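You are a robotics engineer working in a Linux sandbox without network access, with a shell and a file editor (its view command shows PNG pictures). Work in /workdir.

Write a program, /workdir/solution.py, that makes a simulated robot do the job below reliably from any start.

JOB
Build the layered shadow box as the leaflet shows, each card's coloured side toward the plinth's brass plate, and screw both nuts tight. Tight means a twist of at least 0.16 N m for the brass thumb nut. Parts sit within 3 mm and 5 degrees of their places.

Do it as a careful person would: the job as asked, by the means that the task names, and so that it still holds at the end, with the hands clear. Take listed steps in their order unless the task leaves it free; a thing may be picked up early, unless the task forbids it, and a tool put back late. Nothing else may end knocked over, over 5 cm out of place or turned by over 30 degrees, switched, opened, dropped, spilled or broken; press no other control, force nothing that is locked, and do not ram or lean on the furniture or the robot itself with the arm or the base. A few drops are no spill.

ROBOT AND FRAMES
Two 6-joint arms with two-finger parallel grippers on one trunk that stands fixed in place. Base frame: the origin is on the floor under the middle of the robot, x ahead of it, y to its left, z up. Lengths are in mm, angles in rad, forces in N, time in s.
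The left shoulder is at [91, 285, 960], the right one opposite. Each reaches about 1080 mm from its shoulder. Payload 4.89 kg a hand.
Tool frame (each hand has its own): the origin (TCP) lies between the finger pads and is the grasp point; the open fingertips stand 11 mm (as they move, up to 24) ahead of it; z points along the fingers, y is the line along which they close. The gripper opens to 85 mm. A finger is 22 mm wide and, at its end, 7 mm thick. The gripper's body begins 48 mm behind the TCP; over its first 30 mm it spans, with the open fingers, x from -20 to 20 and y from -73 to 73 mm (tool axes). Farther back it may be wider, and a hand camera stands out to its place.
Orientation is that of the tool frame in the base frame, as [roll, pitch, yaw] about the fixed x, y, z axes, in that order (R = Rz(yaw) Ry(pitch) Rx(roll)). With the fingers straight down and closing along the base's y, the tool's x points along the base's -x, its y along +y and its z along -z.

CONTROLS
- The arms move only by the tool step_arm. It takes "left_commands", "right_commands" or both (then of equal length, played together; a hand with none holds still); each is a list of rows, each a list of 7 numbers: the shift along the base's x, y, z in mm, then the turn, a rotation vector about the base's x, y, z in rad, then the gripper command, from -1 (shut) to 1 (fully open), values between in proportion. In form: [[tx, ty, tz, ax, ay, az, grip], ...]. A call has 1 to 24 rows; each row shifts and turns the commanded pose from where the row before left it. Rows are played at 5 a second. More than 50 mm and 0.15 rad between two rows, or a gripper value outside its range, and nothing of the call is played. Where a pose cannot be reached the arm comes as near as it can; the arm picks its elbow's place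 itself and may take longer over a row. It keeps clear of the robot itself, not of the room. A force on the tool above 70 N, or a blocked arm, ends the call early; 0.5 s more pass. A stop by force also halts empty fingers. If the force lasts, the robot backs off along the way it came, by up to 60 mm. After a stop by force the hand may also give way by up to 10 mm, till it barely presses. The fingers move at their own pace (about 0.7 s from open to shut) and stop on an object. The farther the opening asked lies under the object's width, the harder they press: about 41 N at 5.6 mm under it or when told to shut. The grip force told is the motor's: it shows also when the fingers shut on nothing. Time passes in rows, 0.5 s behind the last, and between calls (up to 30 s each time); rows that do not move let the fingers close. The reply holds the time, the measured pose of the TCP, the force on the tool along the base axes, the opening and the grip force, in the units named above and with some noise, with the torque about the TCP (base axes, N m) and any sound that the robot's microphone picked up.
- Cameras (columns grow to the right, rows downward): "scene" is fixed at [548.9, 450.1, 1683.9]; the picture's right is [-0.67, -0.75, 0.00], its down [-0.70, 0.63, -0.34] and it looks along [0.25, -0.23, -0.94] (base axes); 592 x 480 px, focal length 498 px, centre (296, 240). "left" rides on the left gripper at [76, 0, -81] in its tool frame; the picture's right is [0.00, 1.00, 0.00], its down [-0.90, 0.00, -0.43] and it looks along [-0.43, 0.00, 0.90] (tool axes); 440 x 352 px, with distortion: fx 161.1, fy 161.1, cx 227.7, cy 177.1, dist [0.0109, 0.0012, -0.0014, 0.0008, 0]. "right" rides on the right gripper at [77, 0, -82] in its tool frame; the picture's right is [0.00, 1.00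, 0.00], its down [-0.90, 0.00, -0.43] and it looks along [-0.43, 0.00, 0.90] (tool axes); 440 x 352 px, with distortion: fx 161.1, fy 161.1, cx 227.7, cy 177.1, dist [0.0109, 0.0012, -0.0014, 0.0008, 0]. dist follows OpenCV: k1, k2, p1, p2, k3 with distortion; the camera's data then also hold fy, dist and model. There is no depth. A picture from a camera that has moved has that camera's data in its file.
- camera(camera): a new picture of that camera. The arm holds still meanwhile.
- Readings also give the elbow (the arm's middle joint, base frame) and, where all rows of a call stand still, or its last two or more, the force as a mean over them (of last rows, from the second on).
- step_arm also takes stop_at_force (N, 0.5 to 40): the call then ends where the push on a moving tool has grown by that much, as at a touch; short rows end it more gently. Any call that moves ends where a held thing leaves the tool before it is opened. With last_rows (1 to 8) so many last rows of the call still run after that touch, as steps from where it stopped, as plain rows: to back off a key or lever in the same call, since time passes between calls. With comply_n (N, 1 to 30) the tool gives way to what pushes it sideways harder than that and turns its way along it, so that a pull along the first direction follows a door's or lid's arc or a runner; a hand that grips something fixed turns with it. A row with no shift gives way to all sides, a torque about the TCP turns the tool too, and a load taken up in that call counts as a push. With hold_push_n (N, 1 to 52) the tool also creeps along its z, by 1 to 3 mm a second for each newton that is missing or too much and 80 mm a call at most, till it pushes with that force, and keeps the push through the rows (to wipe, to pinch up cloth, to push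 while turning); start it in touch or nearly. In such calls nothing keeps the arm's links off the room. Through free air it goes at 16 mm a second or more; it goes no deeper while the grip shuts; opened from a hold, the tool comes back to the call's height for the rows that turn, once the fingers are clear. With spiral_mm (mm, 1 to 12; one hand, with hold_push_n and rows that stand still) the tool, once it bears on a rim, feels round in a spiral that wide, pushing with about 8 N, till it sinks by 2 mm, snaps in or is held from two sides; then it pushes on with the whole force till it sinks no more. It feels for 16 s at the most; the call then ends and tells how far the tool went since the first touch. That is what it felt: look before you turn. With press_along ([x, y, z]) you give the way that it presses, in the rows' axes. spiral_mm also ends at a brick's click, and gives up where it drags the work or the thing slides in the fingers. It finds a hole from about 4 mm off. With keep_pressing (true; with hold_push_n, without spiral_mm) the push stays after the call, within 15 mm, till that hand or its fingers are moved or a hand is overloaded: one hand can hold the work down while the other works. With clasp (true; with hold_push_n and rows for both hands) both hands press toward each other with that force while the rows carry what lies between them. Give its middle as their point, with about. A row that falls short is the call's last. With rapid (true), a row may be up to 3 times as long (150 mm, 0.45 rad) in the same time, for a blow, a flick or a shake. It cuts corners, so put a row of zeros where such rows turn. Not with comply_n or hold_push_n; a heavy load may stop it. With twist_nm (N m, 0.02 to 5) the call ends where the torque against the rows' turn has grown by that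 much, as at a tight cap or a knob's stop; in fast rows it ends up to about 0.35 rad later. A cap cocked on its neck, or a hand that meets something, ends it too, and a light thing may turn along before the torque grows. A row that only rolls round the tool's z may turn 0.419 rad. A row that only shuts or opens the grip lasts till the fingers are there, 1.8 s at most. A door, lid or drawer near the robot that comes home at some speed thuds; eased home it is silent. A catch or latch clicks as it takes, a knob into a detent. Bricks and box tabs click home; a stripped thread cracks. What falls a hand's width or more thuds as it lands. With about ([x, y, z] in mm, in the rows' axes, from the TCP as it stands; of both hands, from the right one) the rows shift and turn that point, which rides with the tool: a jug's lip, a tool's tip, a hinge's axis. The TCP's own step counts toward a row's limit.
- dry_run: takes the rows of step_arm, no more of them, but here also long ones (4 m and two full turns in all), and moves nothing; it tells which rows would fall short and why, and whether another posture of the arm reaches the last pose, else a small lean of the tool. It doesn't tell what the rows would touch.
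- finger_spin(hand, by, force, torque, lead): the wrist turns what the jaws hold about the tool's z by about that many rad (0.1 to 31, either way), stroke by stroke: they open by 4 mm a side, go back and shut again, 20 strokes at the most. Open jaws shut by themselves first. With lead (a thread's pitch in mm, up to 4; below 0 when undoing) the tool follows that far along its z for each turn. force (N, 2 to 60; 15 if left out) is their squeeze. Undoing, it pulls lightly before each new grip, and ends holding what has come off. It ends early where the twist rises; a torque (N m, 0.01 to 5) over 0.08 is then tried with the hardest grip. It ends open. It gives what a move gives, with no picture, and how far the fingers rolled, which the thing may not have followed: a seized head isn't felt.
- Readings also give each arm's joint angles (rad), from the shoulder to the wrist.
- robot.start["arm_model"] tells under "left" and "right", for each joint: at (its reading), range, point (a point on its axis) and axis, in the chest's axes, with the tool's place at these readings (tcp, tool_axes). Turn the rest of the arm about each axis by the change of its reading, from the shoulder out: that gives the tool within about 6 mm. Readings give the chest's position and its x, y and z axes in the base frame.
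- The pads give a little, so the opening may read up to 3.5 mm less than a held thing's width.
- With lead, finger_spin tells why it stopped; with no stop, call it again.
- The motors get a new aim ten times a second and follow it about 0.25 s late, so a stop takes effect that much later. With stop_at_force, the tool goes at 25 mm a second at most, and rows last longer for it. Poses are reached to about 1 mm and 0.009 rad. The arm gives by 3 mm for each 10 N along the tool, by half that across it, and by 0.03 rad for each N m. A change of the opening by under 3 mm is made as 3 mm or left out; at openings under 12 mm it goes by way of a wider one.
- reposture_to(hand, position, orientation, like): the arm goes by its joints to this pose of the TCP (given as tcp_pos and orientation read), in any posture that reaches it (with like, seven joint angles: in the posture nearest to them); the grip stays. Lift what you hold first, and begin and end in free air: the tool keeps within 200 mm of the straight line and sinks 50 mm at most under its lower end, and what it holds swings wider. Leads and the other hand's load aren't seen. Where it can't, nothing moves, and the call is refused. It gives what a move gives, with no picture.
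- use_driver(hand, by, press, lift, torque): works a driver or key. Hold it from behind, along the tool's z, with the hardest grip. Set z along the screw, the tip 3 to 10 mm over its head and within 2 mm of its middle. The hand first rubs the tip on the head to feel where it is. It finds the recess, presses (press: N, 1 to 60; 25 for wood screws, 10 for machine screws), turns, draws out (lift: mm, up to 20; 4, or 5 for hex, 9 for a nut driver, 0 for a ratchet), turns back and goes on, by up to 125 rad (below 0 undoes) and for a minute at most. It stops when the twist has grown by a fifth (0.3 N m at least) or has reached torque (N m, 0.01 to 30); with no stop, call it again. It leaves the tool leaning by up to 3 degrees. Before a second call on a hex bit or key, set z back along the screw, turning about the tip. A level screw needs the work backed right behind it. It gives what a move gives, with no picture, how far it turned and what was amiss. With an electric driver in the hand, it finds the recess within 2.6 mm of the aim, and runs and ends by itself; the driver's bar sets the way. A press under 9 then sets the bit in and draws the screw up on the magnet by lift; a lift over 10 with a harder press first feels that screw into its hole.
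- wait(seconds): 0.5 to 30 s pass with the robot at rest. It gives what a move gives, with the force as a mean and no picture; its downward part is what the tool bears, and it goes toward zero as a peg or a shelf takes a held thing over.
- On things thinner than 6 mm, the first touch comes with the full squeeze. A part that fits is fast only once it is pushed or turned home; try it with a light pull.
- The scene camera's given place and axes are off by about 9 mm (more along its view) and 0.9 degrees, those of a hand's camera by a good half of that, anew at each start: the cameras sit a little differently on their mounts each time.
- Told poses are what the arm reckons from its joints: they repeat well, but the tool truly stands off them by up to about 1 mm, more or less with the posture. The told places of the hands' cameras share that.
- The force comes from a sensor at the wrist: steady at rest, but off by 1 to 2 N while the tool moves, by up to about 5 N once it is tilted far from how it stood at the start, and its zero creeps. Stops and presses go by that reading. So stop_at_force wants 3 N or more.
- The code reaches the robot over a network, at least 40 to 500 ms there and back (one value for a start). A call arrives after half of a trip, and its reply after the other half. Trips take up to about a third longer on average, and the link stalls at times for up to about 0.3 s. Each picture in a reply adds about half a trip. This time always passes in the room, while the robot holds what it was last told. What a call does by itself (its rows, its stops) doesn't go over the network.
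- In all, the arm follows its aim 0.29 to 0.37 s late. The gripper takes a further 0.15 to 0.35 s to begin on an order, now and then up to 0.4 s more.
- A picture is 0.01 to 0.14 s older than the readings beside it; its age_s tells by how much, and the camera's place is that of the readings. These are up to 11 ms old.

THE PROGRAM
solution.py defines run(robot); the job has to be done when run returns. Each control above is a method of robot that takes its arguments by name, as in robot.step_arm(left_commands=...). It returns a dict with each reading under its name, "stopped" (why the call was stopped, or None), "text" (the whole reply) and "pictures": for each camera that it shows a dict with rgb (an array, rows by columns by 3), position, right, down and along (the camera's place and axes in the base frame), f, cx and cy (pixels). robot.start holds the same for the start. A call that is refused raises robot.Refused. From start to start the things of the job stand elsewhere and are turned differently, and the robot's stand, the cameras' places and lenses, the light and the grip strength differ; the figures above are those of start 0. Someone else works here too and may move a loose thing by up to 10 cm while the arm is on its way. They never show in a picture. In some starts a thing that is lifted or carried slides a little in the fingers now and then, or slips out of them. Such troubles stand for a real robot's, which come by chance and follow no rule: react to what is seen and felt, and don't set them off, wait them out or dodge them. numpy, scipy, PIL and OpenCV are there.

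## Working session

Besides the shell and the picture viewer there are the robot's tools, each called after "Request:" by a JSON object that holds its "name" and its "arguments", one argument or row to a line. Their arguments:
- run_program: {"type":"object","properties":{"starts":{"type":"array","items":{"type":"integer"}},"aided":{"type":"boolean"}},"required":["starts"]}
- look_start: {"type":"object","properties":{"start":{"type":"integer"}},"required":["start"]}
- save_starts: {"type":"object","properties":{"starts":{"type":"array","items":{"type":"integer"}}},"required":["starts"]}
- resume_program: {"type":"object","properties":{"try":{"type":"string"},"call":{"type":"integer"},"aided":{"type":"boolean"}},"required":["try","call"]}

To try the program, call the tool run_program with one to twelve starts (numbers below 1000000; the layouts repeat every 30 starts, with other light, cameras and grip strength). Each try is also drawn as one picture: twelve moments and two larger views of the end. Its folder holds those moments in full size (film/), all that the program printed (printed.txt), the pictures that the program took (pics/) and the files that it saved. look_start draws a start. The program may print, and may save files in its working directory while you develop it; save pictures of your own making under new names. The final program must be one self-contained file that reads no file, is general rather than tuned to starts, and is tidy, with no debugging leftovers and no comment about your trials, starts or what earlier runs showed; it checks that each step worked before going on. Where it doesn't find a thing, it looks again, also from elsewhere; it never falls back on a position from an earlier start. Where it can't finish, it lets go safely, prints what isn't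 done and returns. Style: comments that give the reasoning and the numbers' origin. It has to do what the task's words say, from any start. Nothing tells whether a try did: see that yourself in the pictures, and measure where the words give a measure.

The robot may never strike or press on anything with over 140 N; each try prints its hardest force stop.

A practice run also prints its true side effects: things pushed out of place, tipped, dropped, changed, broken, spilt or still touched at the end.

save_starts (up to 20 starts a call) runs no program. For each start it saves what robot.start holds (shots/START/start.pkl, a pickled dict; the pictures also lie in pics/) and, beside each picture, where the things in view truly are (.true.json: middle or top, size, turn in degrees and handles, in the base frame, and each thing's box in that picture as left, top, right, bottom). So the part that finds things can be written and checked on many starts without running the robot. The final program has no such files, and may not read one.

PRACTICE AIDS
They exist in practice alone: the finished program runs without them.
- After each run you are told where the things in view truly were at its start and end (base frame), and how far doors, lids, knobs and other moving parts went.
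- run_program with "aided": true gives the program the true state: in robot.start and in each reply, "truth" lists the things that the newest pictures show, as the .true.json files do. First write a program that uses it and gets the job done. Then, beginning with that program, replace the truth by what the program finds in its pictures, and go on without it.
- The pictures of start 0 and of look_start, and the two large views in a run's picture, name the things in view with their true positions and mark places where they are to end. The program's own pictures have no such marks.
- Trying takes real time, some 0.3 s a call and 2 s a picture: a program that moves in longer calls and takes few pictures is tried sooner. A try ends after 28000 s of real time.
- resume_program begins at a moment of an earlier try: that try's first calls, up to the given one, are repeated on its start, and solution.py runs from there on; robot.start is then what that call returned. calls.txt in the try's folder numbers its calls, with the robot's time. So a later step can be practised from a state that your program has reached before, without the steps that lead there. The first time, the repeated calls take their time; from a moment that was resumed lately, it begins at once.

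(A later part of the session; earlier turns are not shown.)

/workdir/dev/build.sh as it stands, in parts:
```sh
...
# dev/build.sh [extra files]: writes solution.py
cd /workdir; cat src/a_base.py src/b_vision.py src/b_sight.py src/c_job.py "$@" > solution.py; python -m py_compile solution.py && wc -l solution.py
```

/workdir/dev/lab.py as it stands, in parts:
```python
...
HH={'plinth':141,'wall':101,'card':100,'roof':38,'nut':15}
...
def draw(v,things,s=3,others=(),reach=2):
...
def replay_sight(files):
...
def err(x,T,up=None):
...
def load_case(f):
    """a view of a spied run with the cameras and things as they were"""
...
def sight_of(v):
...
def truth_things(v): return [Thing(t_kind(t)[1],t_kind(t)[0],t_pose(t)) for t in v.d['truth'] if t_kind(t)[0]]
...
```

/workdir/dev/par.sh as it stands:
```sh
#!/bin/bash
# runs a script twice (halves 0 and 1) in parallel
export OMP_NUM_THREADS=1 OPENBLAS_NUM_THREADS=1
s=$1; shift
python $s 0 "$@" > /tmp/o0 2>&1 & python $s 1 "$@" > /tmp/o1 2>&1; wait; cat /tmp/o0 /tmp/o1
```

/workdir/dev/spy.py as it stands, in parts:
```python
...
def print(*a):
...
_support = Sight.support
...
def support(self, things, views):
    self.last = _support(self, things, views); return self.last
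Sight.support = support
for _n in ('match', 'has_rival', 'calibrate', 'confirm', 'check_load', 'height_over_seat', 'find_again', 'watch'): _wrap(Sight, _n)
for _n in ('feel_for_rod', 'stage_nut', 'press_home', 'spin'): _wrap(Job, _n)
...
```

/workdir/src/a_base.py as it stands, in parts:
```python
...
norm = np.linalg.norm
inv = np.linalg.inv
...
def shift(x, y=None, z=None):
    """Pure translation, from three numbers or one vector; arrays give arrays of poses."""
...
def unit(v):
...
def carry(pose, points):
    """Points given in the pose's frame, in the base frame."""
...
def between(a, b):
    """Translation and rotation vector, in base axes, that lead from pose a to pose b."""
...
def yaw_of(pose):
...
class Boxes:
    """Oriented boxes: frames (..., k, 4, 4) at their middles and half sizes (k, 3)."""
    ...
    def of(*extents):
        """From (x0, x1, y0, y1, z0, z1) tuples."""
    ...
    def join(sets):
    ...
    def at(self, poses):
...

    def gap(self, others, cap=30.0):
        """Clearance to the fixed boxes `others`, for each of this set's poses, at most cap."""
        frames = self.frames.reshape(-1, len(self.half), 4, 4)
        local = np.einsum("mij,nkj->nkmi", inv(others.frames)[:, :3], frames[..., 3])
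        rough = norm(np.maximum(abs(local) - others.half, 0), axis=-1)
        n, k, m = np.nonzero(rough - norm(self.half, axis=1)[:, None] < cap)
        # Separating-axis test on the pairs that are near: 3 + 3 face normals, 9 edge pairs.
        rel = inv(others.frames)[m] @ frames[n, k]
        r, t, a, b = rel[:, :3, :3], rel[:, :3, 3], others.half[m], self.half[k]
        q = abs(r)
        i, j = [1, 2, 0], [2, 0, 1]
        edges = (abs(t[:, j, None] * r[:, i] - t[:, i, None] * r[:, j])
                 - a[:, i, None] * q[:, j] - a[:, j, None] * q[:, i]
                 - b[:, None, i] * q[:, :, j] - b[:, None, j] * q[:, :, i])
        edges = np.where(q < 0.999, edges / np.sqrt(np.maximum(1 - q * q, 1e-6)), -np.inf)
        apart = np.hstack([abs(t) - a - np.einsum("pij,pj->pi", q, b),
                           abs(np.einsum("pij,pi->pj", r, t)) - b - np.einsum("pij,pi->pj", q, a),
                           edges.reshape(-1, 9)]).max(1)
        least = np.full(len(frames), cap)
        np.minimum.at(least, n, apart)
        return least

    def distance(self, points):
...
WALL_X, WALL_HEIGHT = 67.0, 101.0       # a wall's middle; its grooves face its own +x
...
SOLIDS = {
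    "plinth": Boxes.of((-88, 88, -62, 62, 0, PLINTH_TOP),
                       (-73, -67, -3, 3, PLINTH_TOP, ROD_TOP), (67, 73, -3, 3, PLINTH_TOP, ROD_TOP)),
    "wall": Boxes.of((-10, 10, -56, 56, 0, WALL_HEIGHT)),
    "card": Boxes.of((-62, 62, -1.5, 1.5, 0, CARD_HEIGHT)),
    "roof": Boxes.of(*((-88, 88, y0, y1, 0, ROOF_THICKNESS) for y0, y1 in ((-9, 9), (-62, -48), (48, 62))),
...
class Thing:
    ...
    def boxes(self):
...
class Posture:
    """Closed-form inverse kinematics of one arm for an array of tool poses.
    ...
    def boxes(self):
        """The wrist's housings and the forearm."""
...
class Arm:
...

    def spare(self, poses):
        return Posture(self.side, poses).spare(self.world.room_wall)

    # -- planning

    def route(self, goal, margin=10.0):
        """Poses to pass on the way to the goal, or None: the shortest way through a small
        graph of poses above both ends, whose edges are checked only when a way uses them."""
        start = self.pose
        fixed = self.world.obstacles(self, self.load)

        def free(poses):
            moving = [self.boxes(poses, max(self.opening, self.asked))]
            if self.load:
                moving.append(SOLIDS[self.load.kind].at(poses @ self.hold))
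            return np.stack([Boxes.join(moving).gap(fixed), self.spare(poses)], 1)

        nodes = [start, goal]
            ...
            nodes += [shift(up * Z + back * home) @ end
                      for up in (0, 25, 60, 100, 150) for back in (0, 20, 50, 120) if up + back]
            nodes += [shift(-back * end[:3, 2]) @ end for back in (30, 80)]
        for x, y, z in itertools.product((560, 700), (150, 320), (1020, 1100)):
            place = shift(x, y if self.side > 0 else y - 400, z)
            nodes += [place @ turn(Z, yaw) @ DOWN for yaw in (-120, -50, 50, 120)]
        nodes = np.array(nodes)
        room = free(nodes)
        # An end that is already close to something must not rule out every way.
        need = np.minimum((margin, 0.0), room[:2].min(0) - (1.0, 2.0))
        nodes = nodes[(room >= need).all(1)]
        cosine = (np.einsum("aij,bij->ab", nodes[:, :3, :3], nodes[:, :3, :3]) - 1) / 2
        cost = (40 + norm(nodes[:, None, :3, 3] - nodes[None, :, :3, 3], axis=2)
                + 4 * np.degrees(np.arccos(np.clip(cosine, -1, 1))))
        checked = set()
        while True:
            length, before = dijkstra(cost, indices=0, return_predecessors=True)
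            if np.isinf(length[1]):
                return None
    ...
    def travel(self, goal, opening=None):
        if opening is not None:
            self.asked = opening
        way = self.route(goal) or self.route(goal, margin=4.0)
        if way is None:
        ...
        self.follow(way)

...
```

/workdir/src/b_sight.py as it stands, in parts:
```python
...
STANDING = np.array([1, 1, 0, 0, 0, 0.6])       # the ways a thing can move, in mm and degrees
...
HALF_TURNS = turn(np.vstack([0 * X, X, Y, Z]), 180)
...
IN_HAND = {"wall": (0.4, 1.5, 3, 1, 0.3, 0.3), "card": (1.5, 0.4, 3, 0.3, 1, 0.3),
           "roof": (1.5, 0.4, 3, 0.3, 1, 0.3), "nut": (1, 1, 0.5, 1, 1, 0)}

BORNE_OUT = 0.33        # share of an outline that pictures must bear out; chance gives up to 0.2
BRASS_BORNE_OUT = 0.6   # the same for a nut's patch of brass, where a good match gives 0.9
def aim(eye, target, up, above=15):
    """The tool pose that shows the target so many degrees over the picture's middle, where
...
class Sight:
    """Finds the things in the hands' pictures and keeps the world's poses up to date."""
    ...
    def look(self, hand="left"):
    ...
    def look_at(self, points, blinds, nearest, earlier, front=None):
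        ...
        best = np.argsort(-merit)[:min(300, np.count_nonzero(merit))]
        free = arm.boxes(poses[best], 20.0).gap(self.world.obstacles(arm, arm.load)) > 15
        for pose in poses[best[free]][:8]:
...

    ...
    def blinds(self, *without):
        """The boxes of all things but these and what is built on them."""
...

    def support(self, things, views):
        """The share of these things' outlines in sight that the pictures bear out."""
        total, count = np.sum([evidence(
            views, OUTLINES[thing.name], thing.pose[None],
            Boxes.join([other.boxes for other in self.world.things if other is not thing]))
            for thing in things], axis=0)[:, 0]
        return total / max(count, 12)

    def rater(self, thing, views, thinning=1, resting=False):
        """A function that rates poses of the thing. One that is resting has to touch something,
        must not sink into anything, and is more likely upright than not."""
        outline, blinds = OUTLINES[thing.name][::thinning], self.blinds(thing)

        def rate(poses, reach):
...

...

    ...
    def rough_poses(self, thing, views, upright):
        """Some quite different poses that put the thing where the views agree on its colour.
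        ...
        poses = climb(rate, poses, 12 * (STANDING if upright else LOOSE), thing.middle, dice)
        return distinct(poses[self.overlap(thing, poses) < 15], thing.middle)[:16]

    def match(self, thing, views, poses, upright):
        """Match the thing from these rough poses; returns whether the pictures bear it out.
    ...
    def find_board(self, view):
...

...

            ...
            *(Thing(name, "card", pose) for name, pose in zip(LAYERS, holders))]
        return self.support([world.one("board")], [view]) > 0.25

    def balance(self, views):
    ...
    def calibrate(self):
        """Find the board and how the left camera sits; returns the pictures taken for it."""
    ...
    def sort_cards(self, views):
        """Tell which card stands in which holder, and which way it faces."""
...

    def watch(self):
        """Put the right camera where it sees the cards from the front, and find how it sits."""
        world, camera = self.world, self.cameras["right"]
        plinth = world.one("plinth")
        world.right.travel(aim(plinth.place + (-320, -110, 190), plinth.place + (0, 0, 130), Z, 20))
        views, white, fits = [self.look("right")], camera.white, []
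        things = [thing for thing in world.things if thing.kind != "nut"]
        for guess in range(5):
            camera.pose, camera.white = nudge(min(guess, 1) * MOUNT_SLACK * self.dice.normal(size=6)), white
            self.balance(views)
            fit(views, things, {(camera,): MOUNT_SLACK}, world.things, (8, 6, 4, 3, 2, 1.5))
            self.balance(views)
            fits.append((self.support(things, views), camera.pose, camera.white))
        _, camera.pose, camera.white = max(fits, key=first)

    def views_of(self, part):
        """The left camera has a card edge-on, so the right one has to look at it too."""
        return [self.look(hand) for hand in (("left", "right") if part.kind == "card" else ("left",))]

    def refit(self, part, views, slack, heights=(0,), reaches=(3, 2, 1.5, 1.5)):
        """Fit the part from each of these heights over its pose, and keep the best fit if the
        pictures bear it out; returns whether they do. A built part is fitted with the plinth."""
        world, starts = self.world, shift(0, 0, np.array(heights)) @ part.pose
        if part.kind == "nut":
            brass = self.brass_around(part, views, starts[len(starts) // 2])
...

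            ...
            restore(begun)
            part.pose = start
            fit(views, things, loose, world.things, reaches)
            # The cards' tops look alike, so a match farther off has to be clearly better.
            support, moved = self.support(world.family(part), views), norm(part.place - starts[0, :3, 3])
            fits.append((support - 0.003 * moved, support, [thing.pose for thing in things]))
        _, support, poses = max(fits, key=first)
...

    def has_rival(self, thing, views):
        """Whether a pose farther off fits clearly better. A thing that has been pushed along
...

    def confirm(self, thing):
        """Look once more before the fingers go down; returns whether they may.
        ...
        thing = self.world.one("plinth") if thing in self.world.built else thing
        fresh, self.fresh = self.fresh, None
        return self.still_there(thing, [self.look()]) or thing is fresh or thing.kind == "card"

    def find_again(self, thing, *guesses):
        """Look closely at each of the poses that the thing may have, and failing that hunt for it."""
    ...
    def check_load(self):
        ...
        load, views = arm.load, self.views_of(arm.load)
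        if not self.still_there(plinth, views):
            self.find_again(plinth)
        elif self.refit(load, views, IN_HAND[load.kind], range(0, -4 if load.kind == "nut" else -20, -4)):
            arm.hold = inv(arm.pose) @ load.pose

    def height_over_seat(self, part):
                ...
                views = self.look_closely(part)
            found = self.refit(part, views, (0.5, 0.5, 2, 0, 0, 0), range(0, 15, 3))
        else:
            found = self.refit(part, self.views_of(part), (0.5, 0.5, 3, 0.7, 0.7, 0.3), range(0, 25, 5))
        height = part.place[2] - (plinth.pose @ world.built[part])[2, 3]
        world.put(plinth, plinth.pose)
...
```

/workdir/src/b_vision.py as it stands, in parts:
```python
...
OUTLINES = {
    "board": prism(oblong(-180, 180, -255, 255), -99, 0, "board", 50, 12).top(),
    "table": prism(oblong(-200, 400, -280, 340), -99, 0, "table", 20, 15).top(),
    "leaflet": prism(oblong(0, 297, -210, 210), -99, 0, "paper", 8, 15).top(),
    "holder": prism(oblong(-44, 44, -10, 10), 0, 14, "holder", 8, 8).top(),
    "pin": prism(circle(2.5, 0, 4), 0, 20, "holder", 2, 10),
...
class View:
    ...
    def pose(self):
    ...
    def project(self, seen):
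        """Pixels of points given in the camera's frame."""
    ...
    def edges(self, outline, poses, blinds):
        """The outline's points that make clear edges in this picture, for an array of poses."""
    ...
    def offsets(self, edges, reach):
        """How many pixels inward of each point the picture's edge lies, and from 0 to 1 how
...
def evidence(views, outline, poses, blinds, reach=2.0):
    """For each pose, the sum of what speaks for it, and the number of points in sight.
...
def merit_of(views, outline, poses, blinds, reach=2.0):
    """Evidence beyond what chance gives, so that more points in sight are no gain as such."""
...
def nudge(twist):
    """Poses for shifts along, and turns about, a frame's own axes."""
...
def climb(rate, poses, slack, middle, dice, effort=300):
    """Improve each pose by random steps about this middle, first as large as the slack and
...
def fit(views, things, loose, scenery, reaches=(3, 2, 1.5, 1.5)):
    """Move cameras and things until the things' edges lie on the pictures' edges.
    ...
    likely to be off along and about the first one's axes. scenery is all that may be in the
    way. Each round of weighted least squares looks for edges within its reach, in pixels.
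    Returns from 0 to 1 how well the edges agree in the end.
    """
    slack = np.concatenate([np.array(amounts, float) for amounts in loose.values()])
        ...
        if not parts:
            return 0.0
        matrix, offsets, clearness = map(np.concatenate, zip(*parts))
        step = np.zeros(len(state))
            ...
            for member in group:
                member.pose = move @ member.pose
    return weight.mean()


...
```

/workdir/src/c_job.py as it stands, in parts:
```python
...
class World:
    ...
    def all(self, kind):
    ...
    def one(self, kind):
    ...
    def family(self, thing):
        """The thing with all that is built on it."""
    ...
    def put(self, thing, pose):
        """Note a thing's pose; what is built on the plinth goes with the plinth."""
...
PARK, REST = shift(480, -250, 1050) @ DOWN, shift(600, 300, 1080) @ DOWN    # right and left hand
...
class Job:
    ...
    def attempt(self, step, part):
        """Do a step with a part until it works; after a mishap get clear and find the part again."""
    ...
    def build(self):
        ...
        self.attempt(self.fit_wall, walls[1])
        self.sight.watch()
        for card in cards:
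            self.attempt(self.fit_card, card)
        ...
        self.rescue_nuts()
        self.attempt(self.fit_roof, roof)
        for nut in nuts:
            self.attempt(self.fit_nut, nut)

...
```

```bash
cd /workdir && cp -r src /tmp/src_0330 && python - <<'EOF'
import re
def sub(f, a, b):
    s=open(f).read(); assert s.count(a)==1, (f, a, s.count(a)); open(f,'w').write(s.replace(a,b))
A='src/a_base.py'; S='src/b_sight.py'; J='src/c_job.py'
sub(A,'''    def gap(self, others, cap=30.0):
        """Clearance to the fixed boxes `others`, for each of this set's poses, at most cap."""
''','''    def gaps(self, others, cap=30.0):
        """For each of this set's poses, the clearance of each box to each of the fixed boxes
        `others`, at most cap."""
''')
sub(A,'''        least = np.full(len(frames), cap)
        np.minimum.at(least, n, apart)
        return least
''','''        gaps = np.full(rough.shape, cap)
        gaps[n, k, m] = np.minimum(apart, cap)
        return gaps.reshape(len(frames), -1)

    def gap(self, others, cap=30.0):
        return self.gaps(others, cap).min(1, initial=cap)
''')
sub(A,'''    "wall": Boxes.of((-10, 10, -56, 56, 0, WALL_HEIGHT)),''','''    "wall": Boxes.of((-10, 4, -56, 56, 0, WALL_HEIGHT), (4, 10, -52, 52, 0, WALL_HEIGHT)),''')
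sub(A,'''    def spare(self, poses):
        return Posture(self.side, poses).spare(self.world.room_wall)
''','''    def laden(self, poses, opening):
        """The arm's boxes with those of its load."""
        load = [SOLIDS[self.load.kind].at(poses @ self.hold)] if self.load else []
        return Boxes.join([self.boxes(poses, opening), *load])

    def spare(self, poses):
        return Posture(self.side, poses).spare(self.world.room_wall)
''')
sub(A,'''            moving = [self.boxes(poses, max(self.opening, self.asked))]
            if self.load:
                moving.append(SOLIDS[self.load.kind].at(poses @ self.hold))
            return np.stack([Boxes.join(moving).gap(fixed), self.spare(poses)], 1)
''','''            gaps = self.laden(poses, max(self.opening, self.asked)).gaps(fixed)
            return np.c_[gaps, self.spare(poses) + margin]
''')
sub(A,'''        # An end that is already close to something must not rule out every way.
        need = np.minimum((margin, 0.0), room[:2].min(0) - (1.0, 2.0))
''','''        if room[1].min() < -3:
            return None
        # What is close together at either end may stay as close on the way.
        need = np.minimum(margin, room[:2].min(0) - 1.5)
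''')
sub(A,'''        way = self.route(goal) or self.route(goal, margin=4.0)''','''        way = self.route(goal, 10.0) or self.route(goal, 4.0) or self.route(goal, 1.0)''')
sub(A,'''    def route(self, goal, margin=10.0):''','''    def route(self, goal, margin):''')
sub(S,'''        free = arm.boxes(poses[best], 20.0).gap(''','''        free = arm.laden(poses[best], 20.0).gap(''')
sub(S,'''    def watch(self):
        """Put the right camera where it sees the cards from the front, and find how it sits."""
        world, camera = self.world, self.cameras["right"]
        plinth = world.one("plinth")
        world.right.travel(aim(plinth.place + (-320, -110, 190), plinth.place + (0, 0, 130), Z, 20))
        views, white, fits = [self.look("right")], camera.white, []
''','''    def watch(self):
        """A picture of the box from the front, by the right camera."""
        helper, place = self.world.right, self.world.one("plinth").place
        post = aim(place + (-320, -110, 190), place + (0, 0, 130), Z, 20)
        if norm(between(helper.pose, post)[0]) > 15:
            helper.travel(post)
        return self.look("right")

    def calibrate_right(self):
        """Find how the right camera sits, by what the left one has found."""
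        world, camera = self.world, self.cameras["right"]
        views, white, fits = [self.watch()], camera.white, []
''')
sub(S,'''        """The left camera has a card edge-on, so the right one has to look at it too."""
        return [self.look(hand) for hand in (("left", "right") if part.kind == "card" else ("left",))]

    def refit(self, part, views, slack, heights=(0,), reaches=(3, 2, 1.5, 1.5)):
        """Fit the part from each of these heights over its pose, and keep the best fit if the
        pictures bear it out; returns whether they do. A built part is fitted with the plinth."""
        world, starts = self.world, shift(0, 0, np.array(heights)) @ part.pose
''','''        """The left camera has a card edge-on, and the roof hides the box from it."""
        return [self.watch(), self.look()] if part.kind in ("card", "roof") else [self.look()]

    def refit(self, part, views, slack, starts, reaches=(3, 2, 1.5, 1.5)):
        """Fit the part from each of these poses, the likeliest first, and keep the best fit if
        the pictures bear it out; returns whether they do. A built part is fitted with the plinth."""
        world = self.world
''')
sub(S,'''            part.pose = start
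            fit(''','''            world.put(part, start)
            fit(''')
sub(S,'''            support, moved = self.support(world.family(part), views), norm(part.place - starts[0, :3, 3])
            fits.append((support - 0.003 * moved, support, [thing.pose for thing in things]))''','''            support, moved = self.support(world.family(part), views), norm(part.place - starts[0, :3, 3])
            fits.append((support - 0.003 * min(moved, 30), support, [thing.pose for thing in things]))''')
s=open(S).read(); i=s.index('    def has_rival'); j=s.index('    def confirm')
s=s[:i]+'''    def rivals(self, thing, views):
        """Poses to compare with the thing's. A wall looks much the same when turned round, and a
        plinth or roof that has been pushed along its own edges still matches in part."""
        if thing.kind == "wall":
            return [thing.pose @ shift(thing.middle) @ HALF_TURNS[3] @ shift(-thing.middle)]
        if thing.kind not in ("plinth", "roof"):
            return []
        rate = self.rater(thing, views, 1 + len(OUTLINES[thing.name].point) // 100)
        starts = thing.pose @ nudge(self.dice.uniform(-50, 50, (600, 6)) * (1, 1, 0, 0, 0, 0.2)
                                    * (self.dice.random((600, 6)) < 0.6))
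        return climb(rate, starts[np.argsort(-rate(starts, 4.0))[:8]], 4 * STANDING, thing.middle, self.dice)[:1]

    def still_there(self, thing, views):
        """Follow a shift of the thing; returns whether it is in sight near where it was."""
        # A card's foot stays in its holder, but it may lean by 4 degrees.
        slack = (1, 0.5, 0, 1.5, 0, 0.3) if thing.kind == "card" else 2.5 * STANDING
        starts = np.array([thing.pose, *self.rivals(thing, views)])
        return self.refit(thing, views, slack, starts, (5, 3, 2, 1.5, 1.5))

'''+s[j:]
open(S,'w').write(s)
sub(S,'''        fresh, self.fresh = self.fresh, None
        return self.still_there(thing, [self.look()]) or thing is fresh or thing.kind == "card"
''','''        fresh, self.fresh, before = self.fresh, None, thing.pose
        if self.still_there(thing, [self.look()]):
            return max(map(norm, between(before, thing.pose))) < 8
        return thing is fresh or thing.kind == "card"
''')
sub(S,'''        if not self.still_there(plinth, views):
            self.find_again(plinth)
        elif self.refit(load, views, IN_HAND[load.kind], range(0, -4 if load.kind == "nut" else -20, -4)):
''','''        slid = shift(0, 0, -np.arange(0, 4 if load.kind == "nut" else 20, 4)) @ load.pose
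        if not self.still_there(plinth, views):
            self.find_again(plinth)
        elif self.refit(load, views, IN_HAND[load.kind], slid):
''')
sub(S,'''            found = self.refit(part, views, (0.5, 0.5, 2, 0, 0, 0), range(0, 15, 3))
        else:
            found = self.refit(part, self.views_of(part), (0.5, 0.5, 3, 0.7, 0.7, 0.3), range(0, 25, 5))
''','''            slack, heights = (0.5, 0.5, 2, 0, 0, 0), np.arange(0, 15, 3)
        else:
            views, slack, heights = self.views_of(part), (0.5, 0.5, 3, 0.7, 0.7, 0.3), np.arange(0, 25, 5)
        found = self.refit(part, views, slack, shift(0, 0, heights) @ part.pose)
''')
sub(J,'''        self.sight.watch()
''','''        self.sight.calibrate_right()
''')
sub(J,'''        self.attempt(self.fit_roof, roof)
''','''        self.attempt(self.fit_roof, roof)
        self.helper.travel(PARK)
''')
sub('dev/spy.py',"'match', 'has_rival', 'calibrate', 'confirm', 'check_load', 'height_over_seat', 'find_again', 'watch'","'match', 'calibrate', 'confirm', 'check_load', 'height_over_seat', 'find_again', 'calibrate_right'")
sub('dev/spy.py',"""    self.last = _support(self, things, views); return self.last
""","""    s = _support(self, things, views); self.last = max(s, getattr(self, 'last', 0)) if _in_refit[0] else s; return s
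_in_refit = [False]
_refit = Sight.refit
def refit(self, *a, **k):
    self.last = 0; _in_refit[0] = True
    try: return _refit(self, *a, **k)
    finally: _in_refit[0] = False
Sight.refit = refit
""")
EOF
cat > /tmp/w2.py <<'EOF'
exec(open('/workdir/dev/lab.py').read())
runs=sorted(glob.glob('/workdir/runs/01[345]_start*'))[int(sys.argv[1])::2]
for run in runs:
    fs=sorted(glob.glob(run+'/*.pkl'))
    if len(fs)<8: continue
    last=[f for f in fs if 'confirm' in f]
    if not last: continue
    v0=load_case(last[0]); S=sight_of(v0); w=S.world
    cam=S.cameras['left']
    views=[load_case(f) for f in fs[:6]]
    for v in views: v.camera=cam
    T=truth_things(views[0])+truth_things(views[2])+truth_things(views[4])
    w.things=[t for t in w.things if t.kind not in('wall','nut')]
    out=[]
    for k in range(2):
        th=Thing('wall','wall',w.one('board').pose)
        ok=S.match(th,views,S.rough_poses(th,views,True),True)
        e=err(th,T); s1=S.support([th],views); p=th.pose
        th.pose=S.rivals(th,views)[0]; fit(views,[th],{(th,):3*STANDING},w.things); s2=S.support([th],views); th.pose=p
        w.things.append(th); out.append(f'{ok} {e[[0,1,5]]} {s1:.2f}/{s2:.2f}')
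    print(run[-12:],*out,flush=True)
EOF
dev/par.sh /tmp/w2.py
```

```text
/013_start61 True [-0.57  0.15  0.07] 0.61/0.46 False [-0.57  0.2   0.05] 0.61/0.42
/013_start69 True [-0.47 -0.23  0.15] 0.66/0.52 True [  2.51  -0.09 177.54] 0.54/0.53
015_start108 True [ 0.13 -0.09  0.22] 0.65/0.49 False [ 0.12 -0.08  0.21] 0.66/0.46
/015_start91 True [-0.54  0.43  0.05] 0.60/0.46 True [  0.99   2.79 178.2 ] 0.54/0.53
/015_start97 True [ 0.4  -0.51  0.04] 0.67/0.51 True [  2.28   1.18 177.94] 0.61/0.59
015_start111 True [-0.17  0.76  0.07] 0.62/0.47 True [  2.79   0.92 177.43] 0.57/0.55
/015_start93 True [0.68 0.93 0.17] 0.62/0.47 True [0.5  0.87 0.03] 0.54/0.48
/015_start98 True [ 1.01 -0.87  0.05] 0.63/0.48 False [ 1.   -0.82  0.02] 0.63/0.46
```

```bash
cd /workdir && cat > /tmp/w3.py <<'EOF'
exec(open('/workdir/dev/lab.py').read())
run='/workdir/runs/015_start97'
fs=sorted(glob.glob(run+'/*.pkl'))
last=[f for f in fs if 'confirm' in f]
v0=load_case(last[0]); S=sight_of(v0); w=S.world
cam=S.cameras['left']
views=[load_case(f) for f in fs[:6]]
for v in views: v.camera=cam
T=truth_things(views[0])+truth_things(views[2])+truth_things(views[4])
th=max(w.all('wall'),key=lambda t:t.place[0]); est=th.pose
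tr=min([t for t in T if t.kind=='wall'],key=lambda t:norm(t.place-th.place)).pose
ims=[]
for p in (est,tr):
    th.pose=p; print(p[:3,3],yaw_of(p),S.support([th],views),[np.round(np.ravel(evidence([v],OUTLINES['wall'],p[None],S.blinds(th))),1) for v in views])
    row=[]
    for v in views[2:]:
        im=draw(v,[th],4,[t for t in w.things if t is not th]); c=(v.project(carry(inv(v.pose),carry(p,(0,0,70))))*4).astype(int)
        im=cv2.copyMakeBorder(im,200,200,200,200,0); row.append(im[c[1]:c[1]+400,c[0]:c[0]+400])
    ims.append(np.hstack(row))
cv2.imwrite('/tmp/v.png',np.vstack(ims))
EOF
python /tmp/w3.py
```

```text
[722.45  72.18 749.  ] -3.0603435422106546 0.5904746286842162 [array([ 95., 149.]), array([15.5, 27. ]), array([0., 0.]), array([ 80.8, 128. ]), array([ 73.6, 144. ]), array([57.5, 98. ])]Traceback (most recent call last):
  File "/tmp/w3.py", line 19, in <module>
    ims.append(np.hstack(row))
               ~~~~~~~~~^^^^^
    return _nx.concatenate(arrs, 1, dtype=dtype, casting=casting)
           ~~~~~~~~~~~~~~~^^^^^^^^^^^^^^^^^^^^^^^^^^^^^^^^^^^^^^^
ValueError: all the input array dimensions except for the concatenation axis must match exactly, but along dimension 0, the array at index 0 has size 128 and the array at index 1 has size 400
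```

View /tmp/v.png

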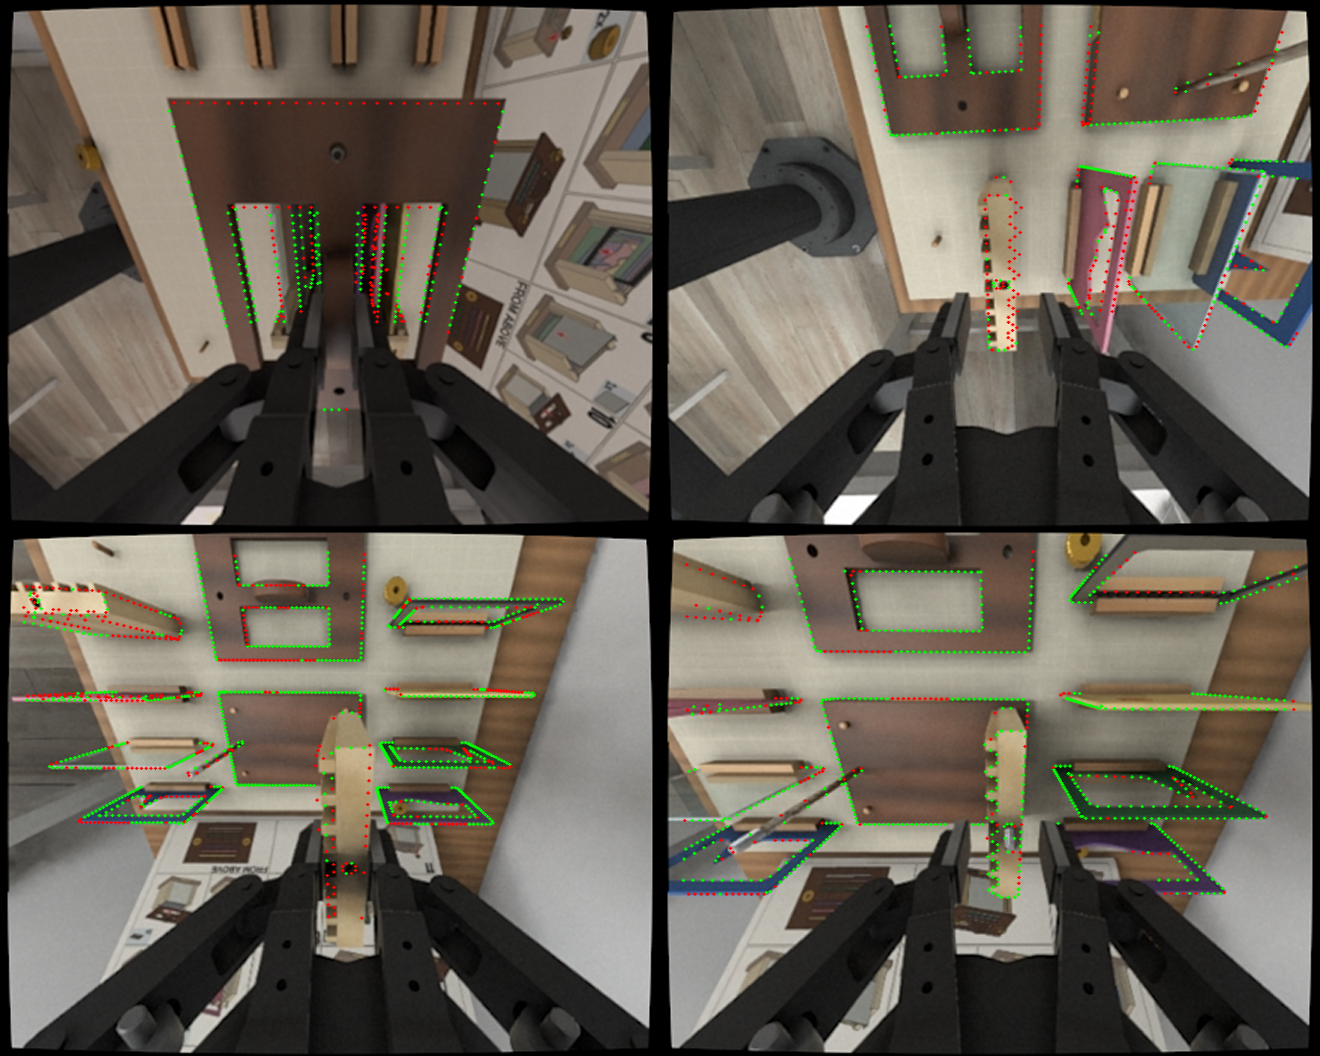

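```bash
cd /workdir && sed -i 's/for v in views\[2:\]:/for v in (views[0],*views[3:]):/; s/im=cv2.copyMakeBorder(im,200,200,200,200,0); row.append(im\[c\[1\]:c\[1\]+400,c\[0\]:c\[0\]+400\])/row.append(cv2.warpAffine(im,np.array([[1,0,200.-c[0]],[0,1,200.-c[1]]]),(400,400)))/' /tmp/w3.py && python /tmp/w3.py
```

```text
[722.45  72.18 749.  ] -3.0603435422106546 0.5904746286842162 [array([ 95., 149.]), array([15.5, 27. ]), array([0., 0.]), array([ 80.8, 128. ]), array([ 73.6, 144. ]), array([57.5, 98. ])]
[719.  73. 749.] 180.0 0.5942105332813977 [array([ 81., 136.]), array([11.2, 14. ]), array([0., 0.]), array([ 71., 123.]), array([ 81.8, 149. ]), array([ 68.9, 106. ])]
```

View /tmp/v.png

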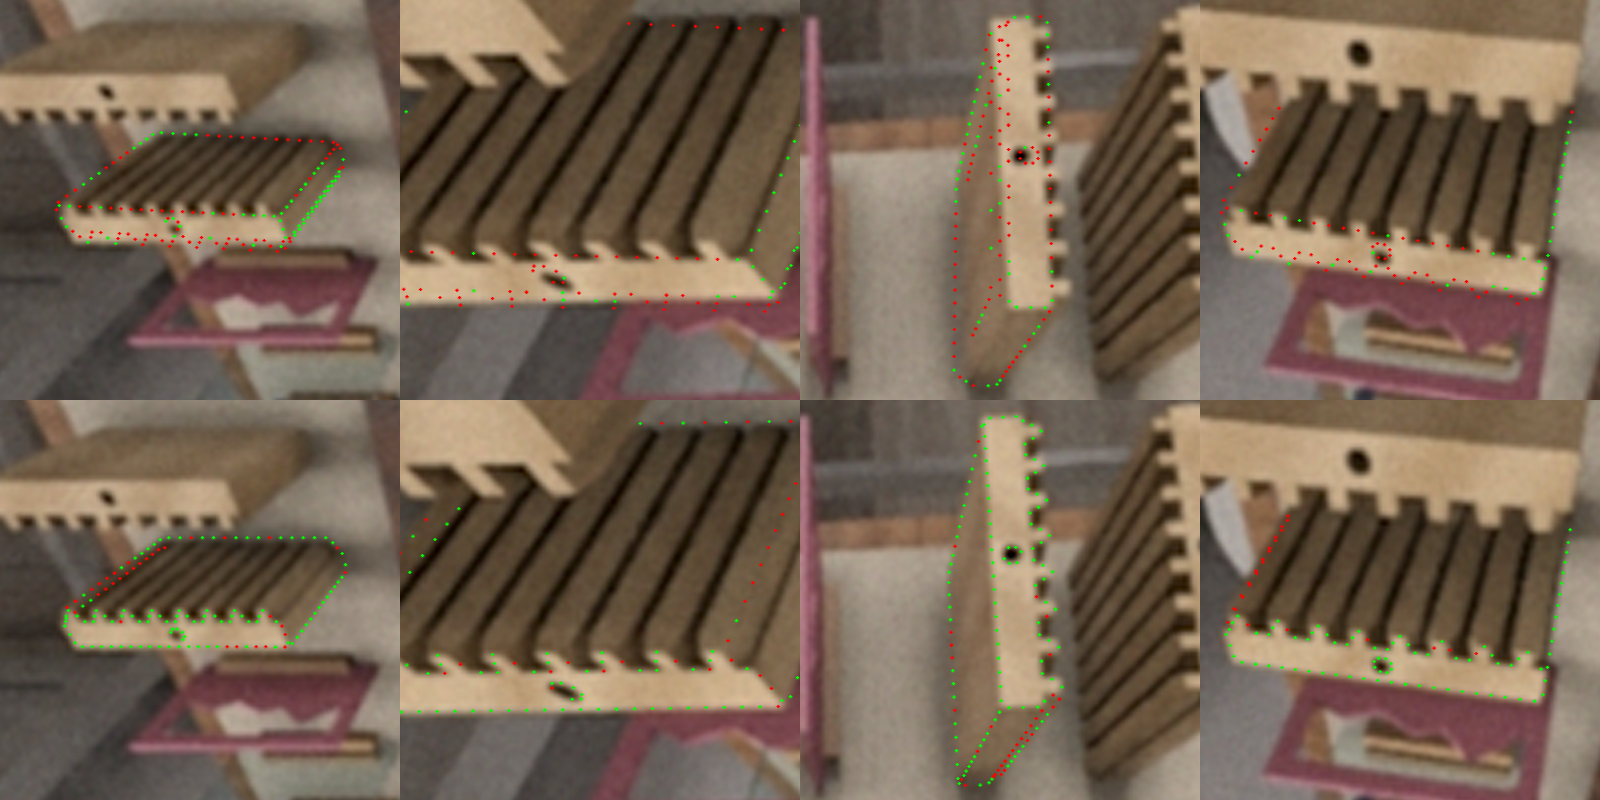

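```bash
cd /workdir && sed -i 's/return distinct(poses\[self.overlap(thing, poses) < 15\]/return distinct(poses[self.overlap(thing, poses) < 12]/' src/b_sight.py && cat > /tmp/w2.py <<'EOF'
exec(open('/workdir/dev/lab.py').read())
def sharp(S,th,views):
    o=[v.offsets(e,1.5) for v in views for e in [v.edges(OUTLINES[th.name],th.pose[None],S.blinds(th))] if len(e.seen)]
    if not o: return 0
    o,c=map(np.concatenate,zip(*o)); return (c/(1+(o/0.4)**2)).mean(), (np.sqrt(c)*np.exp(-(o/0.6)**2)).mean()
runs=sorted(glob.glob('/workdir/runs/01[345]_start*'))[int(sys.argv[1])::2]
for run in runs:
    fs=sorted(glob.glob(run+'/*.pkl'))
    if len(fs)<8: continue
    last=[f for f in fs if 'confirm' in f]
    if not last: continue
    v0=load_case(last[0]); S=sight_of(v0); w=S.world
    cam=S.cameras['left']
    views=[load_case(f) for f in fs[:6]]
    for v in views: v.camera=cam
    T=truth_things(views[0])+truth_things(views[2])+truth_things(views[4])
    w.things=[t for t in w.things if t.kind not in('wall','nut')]
    out=[]
    for k in range(2):
        th=Thing('wall','wall',w.one('board').pose)
        ok=S.match(th,views,S.rough_poses(th,views,True),True)
        e=err(th,T); s1=sharp(S,th,views); p=th.pose
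        th.pose=S.rivals(th,views)[0]; fit(views,[th],{(th,):3*STANDING},w.things,(5,3,2,1.5,1.5)); s2=sharp(S,th,views); e2=err(th,T); th.pose=p
        w.things.append(th); out.append(f'{ok} {e[[0,1,5]].round(1)} {np.round(s1,2)}/{np.round(s2,2)} {e2[[0,1,5]].round(1)}')
    print(run[-12:],*out,flush=True)
EOF
dev/par.sh /tmp/w2.py
```

```text
/013_start61 True [-0.6  0.2  0.1] [0.34 0.48]/[0.22 0.33] [  -6.6    0.1 -179.7] False [-0.6  0.2  0.1] [0.36 0.5 ]/[0.21 0.32] [  -6.6    0.2 -179.8]
/013_start69 True [-0.5 -0.2  0.2] [0.47 0.59]/[0.35 0.45] [  -6.5   -0.3 -179.8] True [-0.6 -0.5  0.2] [0.4  0.55]/[0.34 0.45] [   5.4   -0.5 -179.9]
015_start108 True [ 0.1 -0.1  0.2] [0.44 0.57]/[0.3  0.41] [  -5.9    0.  -179.7] False [ 0.1 -0.1  0.2] [0.45 0.59]/[0.29 0.39] [  -5.9   -0.  -179.7]
/015_start91 True [-0.5  0.4  0. ] [0.43 0.57]/[0.31 0.41] [  -6.6    0.5 -179.9] True [  1.    2.8 178.2] [0.23 0.3 ]/[0.4  0.55] [-0.8  0.3 -0.1]
/015_start97 True [ 0.4 -0.5  0. ] [0.45 0.58]/[0.31 0.42] [  -5.6   -0.5 -179.8] True [  2.3   1.2 177.9] [0.2  0.26]/[0.42 0.56] [ 0.3 -0.7 -0. ]
015_start111 True [-0.2  0.8  0.1] [0.44 0.57]/[0.32 0.42] [  -6.2    0.7 -179.8] True [  2.8   0.9 177.4] [0.26 0.33]/[0.42 0.56] [-0.4  0.6  0. ]
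/015_start93 True [0.7 0.9 0.2] [0.42 0.56]/[0.3 0.4] [  -5.4    1.  -179.7] True [0.5 0.9 0. ] [0.4  0.55]/[0.29 0.4 ] [  6.5   0.9 180. ]
/015_start98 True [ 1.  -0.9  0. ] [0.43 0.57]/[0.3  0.41] [  -5.    -0.9 -179.9] False [ 1.  -0.8  0. ] [0.45 0.59]/[0.29 0.41] [  -5.    -0.8 -179.9]
```

```bash
cd /workdir && sed -i 's/self.overlap(thing, poses) < 12\]/self.overlap(thing, poses) < 15]/' src/b_sight.py && sed -i 's/(4, 10, -52, 52, 0, WALL_HEIGHT))/(-10, 10, -52, 52, 0, WALL_HEIGHT))/' src/a_base.py && cat > /tmp/s1.py <<'EOF'
exec(open('/workdir/dev/lab.py').read())
def sharp(S,things,views):
    o=[v.offsets(e,1.5) for th in things for v in views for e in [v.edges(OUTLINES[th.name],th.pose[None],Boxes.join([o.boxes for o in S.world.things if o is not th]))] if len(e.seen)]
    if not o: return 0,0
    o,c=map(np.concatenate,zip(*o)); return (np.sqrt(c)*np.exp(-(o/0.6)**2)).sum()/max(len(o),12),len(o)
runs=[f'/workdir/runs/{r}' for r in('015_start108','015_start93','013_start61','013_start78','013_start63','013_start69')][int(sys.argv[1])::2]
dice=np.random.default_rng(0); rows=[]
for run in runs:
    fs=sorted(glob.glob(run+'/*.pkl'))
    for i,f in enumerate(fs):
        v=load_case(f); S=sight_of(v); w=S.world; views=[v]; tag=f.split('/')[-1][4:-4]
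        T=truth_things(v)
        if tag=='confirm_left':
            tcp=w.left.pose[:3,3]; th=min([t for t in w.things if t.kind in HH and t.kind!='plinth'],key=lambda t:norm(carry(t.pose,(0,0,HH[t.kind]))-tcp)); what='confirm'
            slack=(1,.5,0,1.5,0,.3) if th.kind=='card' else 2.5*STANDING
        elif tag=='views_of_left':
            if i+1<len(fs) and 'views_of_right' in fs[i+1]: views.append(load_case(fs[i+1]))
            if v.d['load'] is not None: th=w.things[v.d['load']]; what='load'; slack=IN_HAND[th.kind]
            else: th=list(w.built)[-1]; what='seat'; slack=(0.5,0.5,3,.7,.7,.3)
        else: continue
        if th.kind=='nut': continue
        e=err(th,T)
        if e is None or norm(e[:3])>4 or norm(e[3:])>4: continue
        p=th.pose; fit(views,[th],{(th,):slack},w.things); good=(S.support([th],views),*sharp(S,[th],views)); bad=[]
        for k in range(4):
            d=unit(dice.normal(size=3)*((1,1,0) if what=='confirm' else (0,0,1)))*dice.uniform(12,40)
            th.pose=shift(d)@p; fit(views,[th],{(th,):slack},w.things)
            if norm(th.place-p[:3,3])>4: bad.append((S.support([th],views),*sharp(S,[th],views)))
        th.pose=p; rows.append((what,th.kind,good,bad))
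        if what=='load':
            pl=w.one('plinth'); fam=w.family(pl); p=pl.pose; fit(views,fam,{tuple(fam):2.5*STANDING},w.things); good=(S.support(fam,views),*sharp(S,fam,views)); bad=[]
            for k in range(2):
                w.put(pl,shift(unit(dice.normal(size=3)*(1,1,0))*dice.uniform(12,40))@p); fit(views,fam,{tuple(fam):2.5*STANDING},w.things)
                if norm(pl.place-p[:3,3])>4: bad.append((S.support(fam,views),*sharp(S,fam,views)))
            rows.append(('plinth',th.kind,good,bad))
pickle.dump(rows,open(f'/tmp/s1_{sys.argv[1]}.pkl','wb'))
EOF
dev/par.sh /tmp/s1.py; python - <<'EOF'
import pickle,numpy as np
np.set_printoptions(precision=2,suppress=True,linewidth=200)
rows=sum((pickle.load(open(f'/tmp/s1_{i}.pkl','rb')) for i in(0,1)),[])
for key in sorted({r[:2] for r in rows}):
    g=np.array([r[2] for r in rows if r[:2]==key]); b=np.array([x for r in rows if r[:2]==key for x in r[3]])
    q=lambda a:np.percentile(a,(0,10,50,90,100))
    print(key,len(g),'n',q(g[:,2])[[0,2]]); print('   coarse good',q(g[:,0]),'bad',q(b[:,0]) if len(b) else ''); print('   sharp  good',q(g[:,1]),'bad',q(b[:,1]) if len(b) else '')
EOF
```

```text
('confirm', 'card') 20 n [52. 87.]
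   coarse good [0.29 0.38 0.59 0.77 0.82] bad [0.02 0.04 0.07 0.21 0.61]
   sharp  good [0.33 0.4  0.5  0.65 0.69] bad [0.01 0.03 0.06 0.15 0.34]
('confirm', 'roof') 2 n [199.  201.5]
   coarse good [0.82 0.82 0.83 0.84 0.85] bad [0.12 0.12 0.15 0.38 0.59]
   sharp  good [0.77 0.77 0.79 0.8  0.8 ] bad [0.03 0.03 0.08 0.34 0.52]
('confirm', 'wall') 11 n [75. 79.]
   coarse good [0.49 0.56 0.79 0.87 0.9 ] bad [0.09 0.12 0.22 0.33 0.59]
   sharp  good [0.54 0.59 0.76 0.8  0.81] bad [0.04 0.07 0.1  0.16 0.5 ]
('load', 'card') 19 n [112. 163.]
   coarse good [0.47 0.6  0.74 0.78 0.83] bad [0.25 0.31 0.41 0.47 0.53]
   sharp  good [0.45 0.49 0.61 0.64 0.7 ] bad [0.15 0.2  0.27 0.34 0.36]
('load', 'roof') 2 n [157. 159.]
   coarse good [0.63 0.63 0.65 0.67 0.67] bad [0.09 0.1  0.19 0.31 0.32]
   sharp  good [0.72 0.72 0.72 0.73 0.73] bad [0.04 0.05 0.11 0.19 0.23]
('load', 'wall') 8 n [61.  68.5]
   coarse good [0.55 0.57 0.64 0.69 0.69] bad [0.2  0.22 0.35 0.43 0.47]
   sharp  good [0.55 0.56 0.6  0.63 0.64] bad [0.04 0.06 0.11 0.2  0.24]
('plinth', 'card') 19 n [517. 670.]
   coarse good [0.49 0.5  0.56 0.66 0.69] bad [0.13 0.16 0.26 0.38 0.46]
   sharp  good [0.37 0.39 0.43 0.49 0.51] bad [0.1  0.11 0.15 0.22 0.27]
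('plinth', 'roof') 2 n [169. 173.]
   coarse good [0.46 0.46 0.48 0.5  0.51] bad [0.12 0.12 0.13 0.17 0.18]
   sharp  good [0.36 0.37 0.38 0.4  0.41] bad [0.08 0.08 0.12 0.16 0.17]
('plinth', 'wall') 8 n [104.  152.5]
   coarse good [0.41 0.46 0.69 0.83 0.84] bad [0.11 0.15 0.29 0.41 0.52]
   sharp  good [0.5  0.56 0.65 0.68 0.72] bad [0.04 0.05 0.12 0.34 0.46]
('seat', 'card') 22 n [ 96.  163.5]
   coarse good [0.48 0.51 0.62 0.69 0.73] bad [0.19 0.25 0.4  0.51 0.58]
   sharp  good [0.26 0.34 0.51 0.57 0.6 ] bad [0.19 0.22 0.33 0.44 0.53]
('seat', 'roof') 1 n [196. 196.]
   coarse good [0.58 0.58 0.58 0.58 0.58] bad [0.1  0.1  0.17 0.26 0.26]
   sharp  good [0.64 0.64 0.64 0.64 0.64] bad [0.05 0.05 0.1  0.24 0.29]
('seat', 'wall') 8 n [74. 75.]
   coarse good [0.62 0.66 0.75 0.83 0.87] bad [0.25 0.31 0.42 0.58 0.61]
   sharp  good [0.6  0.64 0.7  0.75 0.78] bad [0.13 0.16 0.22 0.25 0.38]
```

```bash
cd /workdir && python - <<'EOF'
def sub(f, a, b):
    s=open(f).read(); assert s.count(a)==1, (f, a, s.count(a)); open(f,'w').write(s.replace(a,b))
V='src/b_vision.py'; S='src/b_sight.py'
s=open(S).read(); i=s.index('    def support(self'); j=s.index('    def rater')
s=s[:i]+'''    def support(self, things, views):
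        """The share of these things' edges in sight that the pictures show, to half a pixel."""
        scores = [np.zeros(0)]
        for thing, view in itertools.product(things, views):
            blinds = Boxes.join([other.boxes for other in self.world.things if other is not thing])
            edges = view.edges(OUTLINES[thing.name], thing.pose[None], blinds)
            if len(edges.seen):
                offsets, clearness = view.offsets(edges, 1.5)
                scores.append(np.sqrt(clearness) * np.exp(-(offsets / 0.6) ** 2))
        scores = np.concatenate(scores)
        return scores.sum() / max(len(scores), 25)

'''+s[j:]
open(S,'w').write(s)
sub(S,'''        return self.support([world.one("board")], [view]) > 0.25
''','''        return merit_of([view], OUTLINES["board"], board[None], self.blinds(world.one("board")))[0] > 0
''')
sub(S,'''BORNE_OUT = 0.33        # share of an outline that pictures must bear out; chance gives up to 0.2''',
'''BORNE_OUT = 0.3         # share of an outline that pictures must bear out; chance gives about 0.1''')
sub(V,'''    way. Each round of weighted least squares looks for edges within its reach, in pixels.
    Returns from 0 to 1 how well the edges agree in the end.
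''','''    way. Each round of weighted least squares looks for edges within its reach, in pixels.
''')
sub(V,'''            return 0.0
        matrix''','''            return
        matrix''')
sub(V,'''                member.pose = move @ member.pose
    return weight.mean()
''','''                member.pose = move @ member.pose
''')
EOF
grep -n "= fit(\|return fit(" src/*.py
cat > /tmp/s2.py <<'EOF'
exec(open('/workdir/dev/lab.py').read())
runs=sorted(glob.glob('/workdir/runs/01[2345]_start*'))[int(sys.argv[1])::2]
for run in runs:
    fs=sorted(glob.glob(run+'/*.pkl'))
    if len(fs)<6: continue
    S=replay_sight(fs[:6]); w=S.world; w.readings=pickle.load(open(fs[0],'rb'))['state']
    sups=[]; f=S.support
    def sup(t,v):
        s=f(t,v); sups.append(round(s,2)); return 1.0
    S.support=sup
    views=S.calibrate(); S.support=f
    T=sum((truth_things(type('V',(),{'d':pickle.load(open(x,'rb'))})) for x in fs[:6]),[])
    S.sort_cards(views); out=[]
    for kind in('plinth','roof','wall','wall'):
        th=Thing(kind,kind,w.one('board').pose); ok=S.match(th,views,S.rough_poses(th,views,True),True); w.things.append(th)
        e=err(th,T); out.append(f'{kind} {S.support([th],views):.2f} {e[[0,1,5]].round(0)}')
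    print(run[-12:],sups,*out,flush=True)
EOF
dev/par.sh /tmp/s2.py
```

```text
/012_start61 [np.float64(0.61)] plinth 0.49 [  -1.    0. -180.] roof 0.54 [-2.  0. -0.] wall 0.42 [-2.  0. -0.] wall 0.44 [-2.  1. -0.]
/012_start66 [np.float64(0.62)] plinth 0.53 [-3. -0. -0.] roof 0.57 [-3.  1. -0.] wall 0.53 [-3.  1. -0.] wall 0.48 [-3.  0.  0.]
/013_start63 [np.float64(0.7)] plinth 0.56 [  -0.   -0. -180.] roof 0.59 [-1. -0.  0.] wall 0.50 [-1. -0. -0.] wall 0.26 [  1.   2. 178.]
/013_start78 [np.float64(0.58)] plinth 0.60 [  1.  -1. 180.] roof 0.58 [-0. -0. -0.] wall 0.55 [-1. -1. -0.] wall 0.50 [-1. -1. -0.]
014_start111 [np.float64(0.67)] plinth 0.57 [ -1.   1. 180.] roof 0.59 [-1.  1. -0.] wall 0.47 [-1.  1.  0.] wall 0.31 [  1.   2. 178.]
/014_start93 [np.float64(0.77)] plinth 0.57 [ 1.  1. -0.] roof 0.58 [ 1.  2. -0.] wall 0.53 [ 0.  1. -0.] wall 0.55 [ 0.  1. -0.]
/014_start97 [np.float64(0.73)] plinth 0.57 [  1.  -0. 180.] roof 0.61 [ 0. -0. -0.] wall 0.55 [-0. -0.  0.] wall 0.27 [  2.   2. 178.]
/014_start99 [np.float64(0.71)] plinth 0.58 [0. 1. 0.] roof 0.63 [-0.  1.  0.] wall 0.51 [-0.  1. -0.] wall 0.44 [-0.  1. -0.]
015_start111 [np.float64(0.67)] plinth 0.53 [ -1.   1. 180.] roof 0.61 [-1.  1. -0.] wall 0.50 [-1.  1.  0.] wall 0.31 [  1.   3. 178.]
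/015_start93 [np.float64(0.76)] plinth 0.55 [  1.   1. 180.] roof 0.56 [ 0.  2. -0.] wall 0.48 [ 0.  2. -0.] wall 0.50 [ 0.  2. -0.]
/015_start98 [np.float64(0.77)] plinth 0.57 [  2.  -1. 180.] roof 0.62 [ 1. -1. -0.] wall 0.54 [ 1. -1. -0.] wall 0.32 [  4.  -1. 177.]
/012_start62 [np.float64(0.75)] plinth 0.55 [  0.  -0. 180.] roof 0.60 [-0. -0. -0.] wall 0.57 [-1. -1.  0.] wall 0.26 [  1.   3. 179.]
/013_start61 [np.float64(0.62)] plinth 0.49 [ -1.   0. 180.] roof 0.54 [-2.  0. -0.] wall 0.42 [-1. -0.  0.] wall 0.41 [-1.  0. -0.]
/013_start69 [np.float64(0.68)] plinth 0.52 [ -1.  -0. 180.] roof 0.62 [-1.  0. -0.] wall 0.54 [-2.  0. -0.] wall 0.57 [-2.  0. -0.]
014_start108 [np.float64(0.55)] plinth 0.54 [  -1.    1. -180.] roof 0.57 [-1.  0.  0.] wall 0.49 [-1.  0.  0.] wall 0.50 [-1. -0.  0.]
/014_start91 [np.float64(0.67)] plinth 0.54 [ -1.   1. 180.] roof 0.53 [-2.  1. -0.] wall 0.50 [-2.  1. -0.] wall 0.28 [  0.   3. 178.]
/014_start96 [np.float64(0.79)] plinth 0.54 [  1.  -0. 180.] roof 0.55 [ 1. -0.  0.] wall 0.46 [ 1. -0. -0.] wall 0.24 [  2.   3. 179.]
/014_start98 [np.float64(0.77)] plinth 0.56 [  2.  -1. 180.] roof 0.61 [ 1. -1. -0.] wall 0.54 [ 1. -1. -0.] wall 0.28 [  3.   1. 178.]
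015_start108 [np.float64(0.56)] plinth 0.53 [ -1.   1. 180.] roof 0.59 [-1.  0.  0.] wall 0.52 [-1.  0.  0.] wall 0.53 [-1.  0.  0.]
/015_start91 [np.float64(0.68)] plinth 0.52 [ -1.   1. 180.] roof 0.52 [-1.  1. -0.] wall 0.27 [  0.   3. 178.] wall 0.49 [-2.  1. -0.]
/015_start97 [np.float64(0.76)] plinth 0.55 [  1.  -1. 180.] roof 0.58 [ 0. -0. -0.] wall 0.53 [-0. -0. -0.] wall 0.28 [  2.   1. 178.]
```

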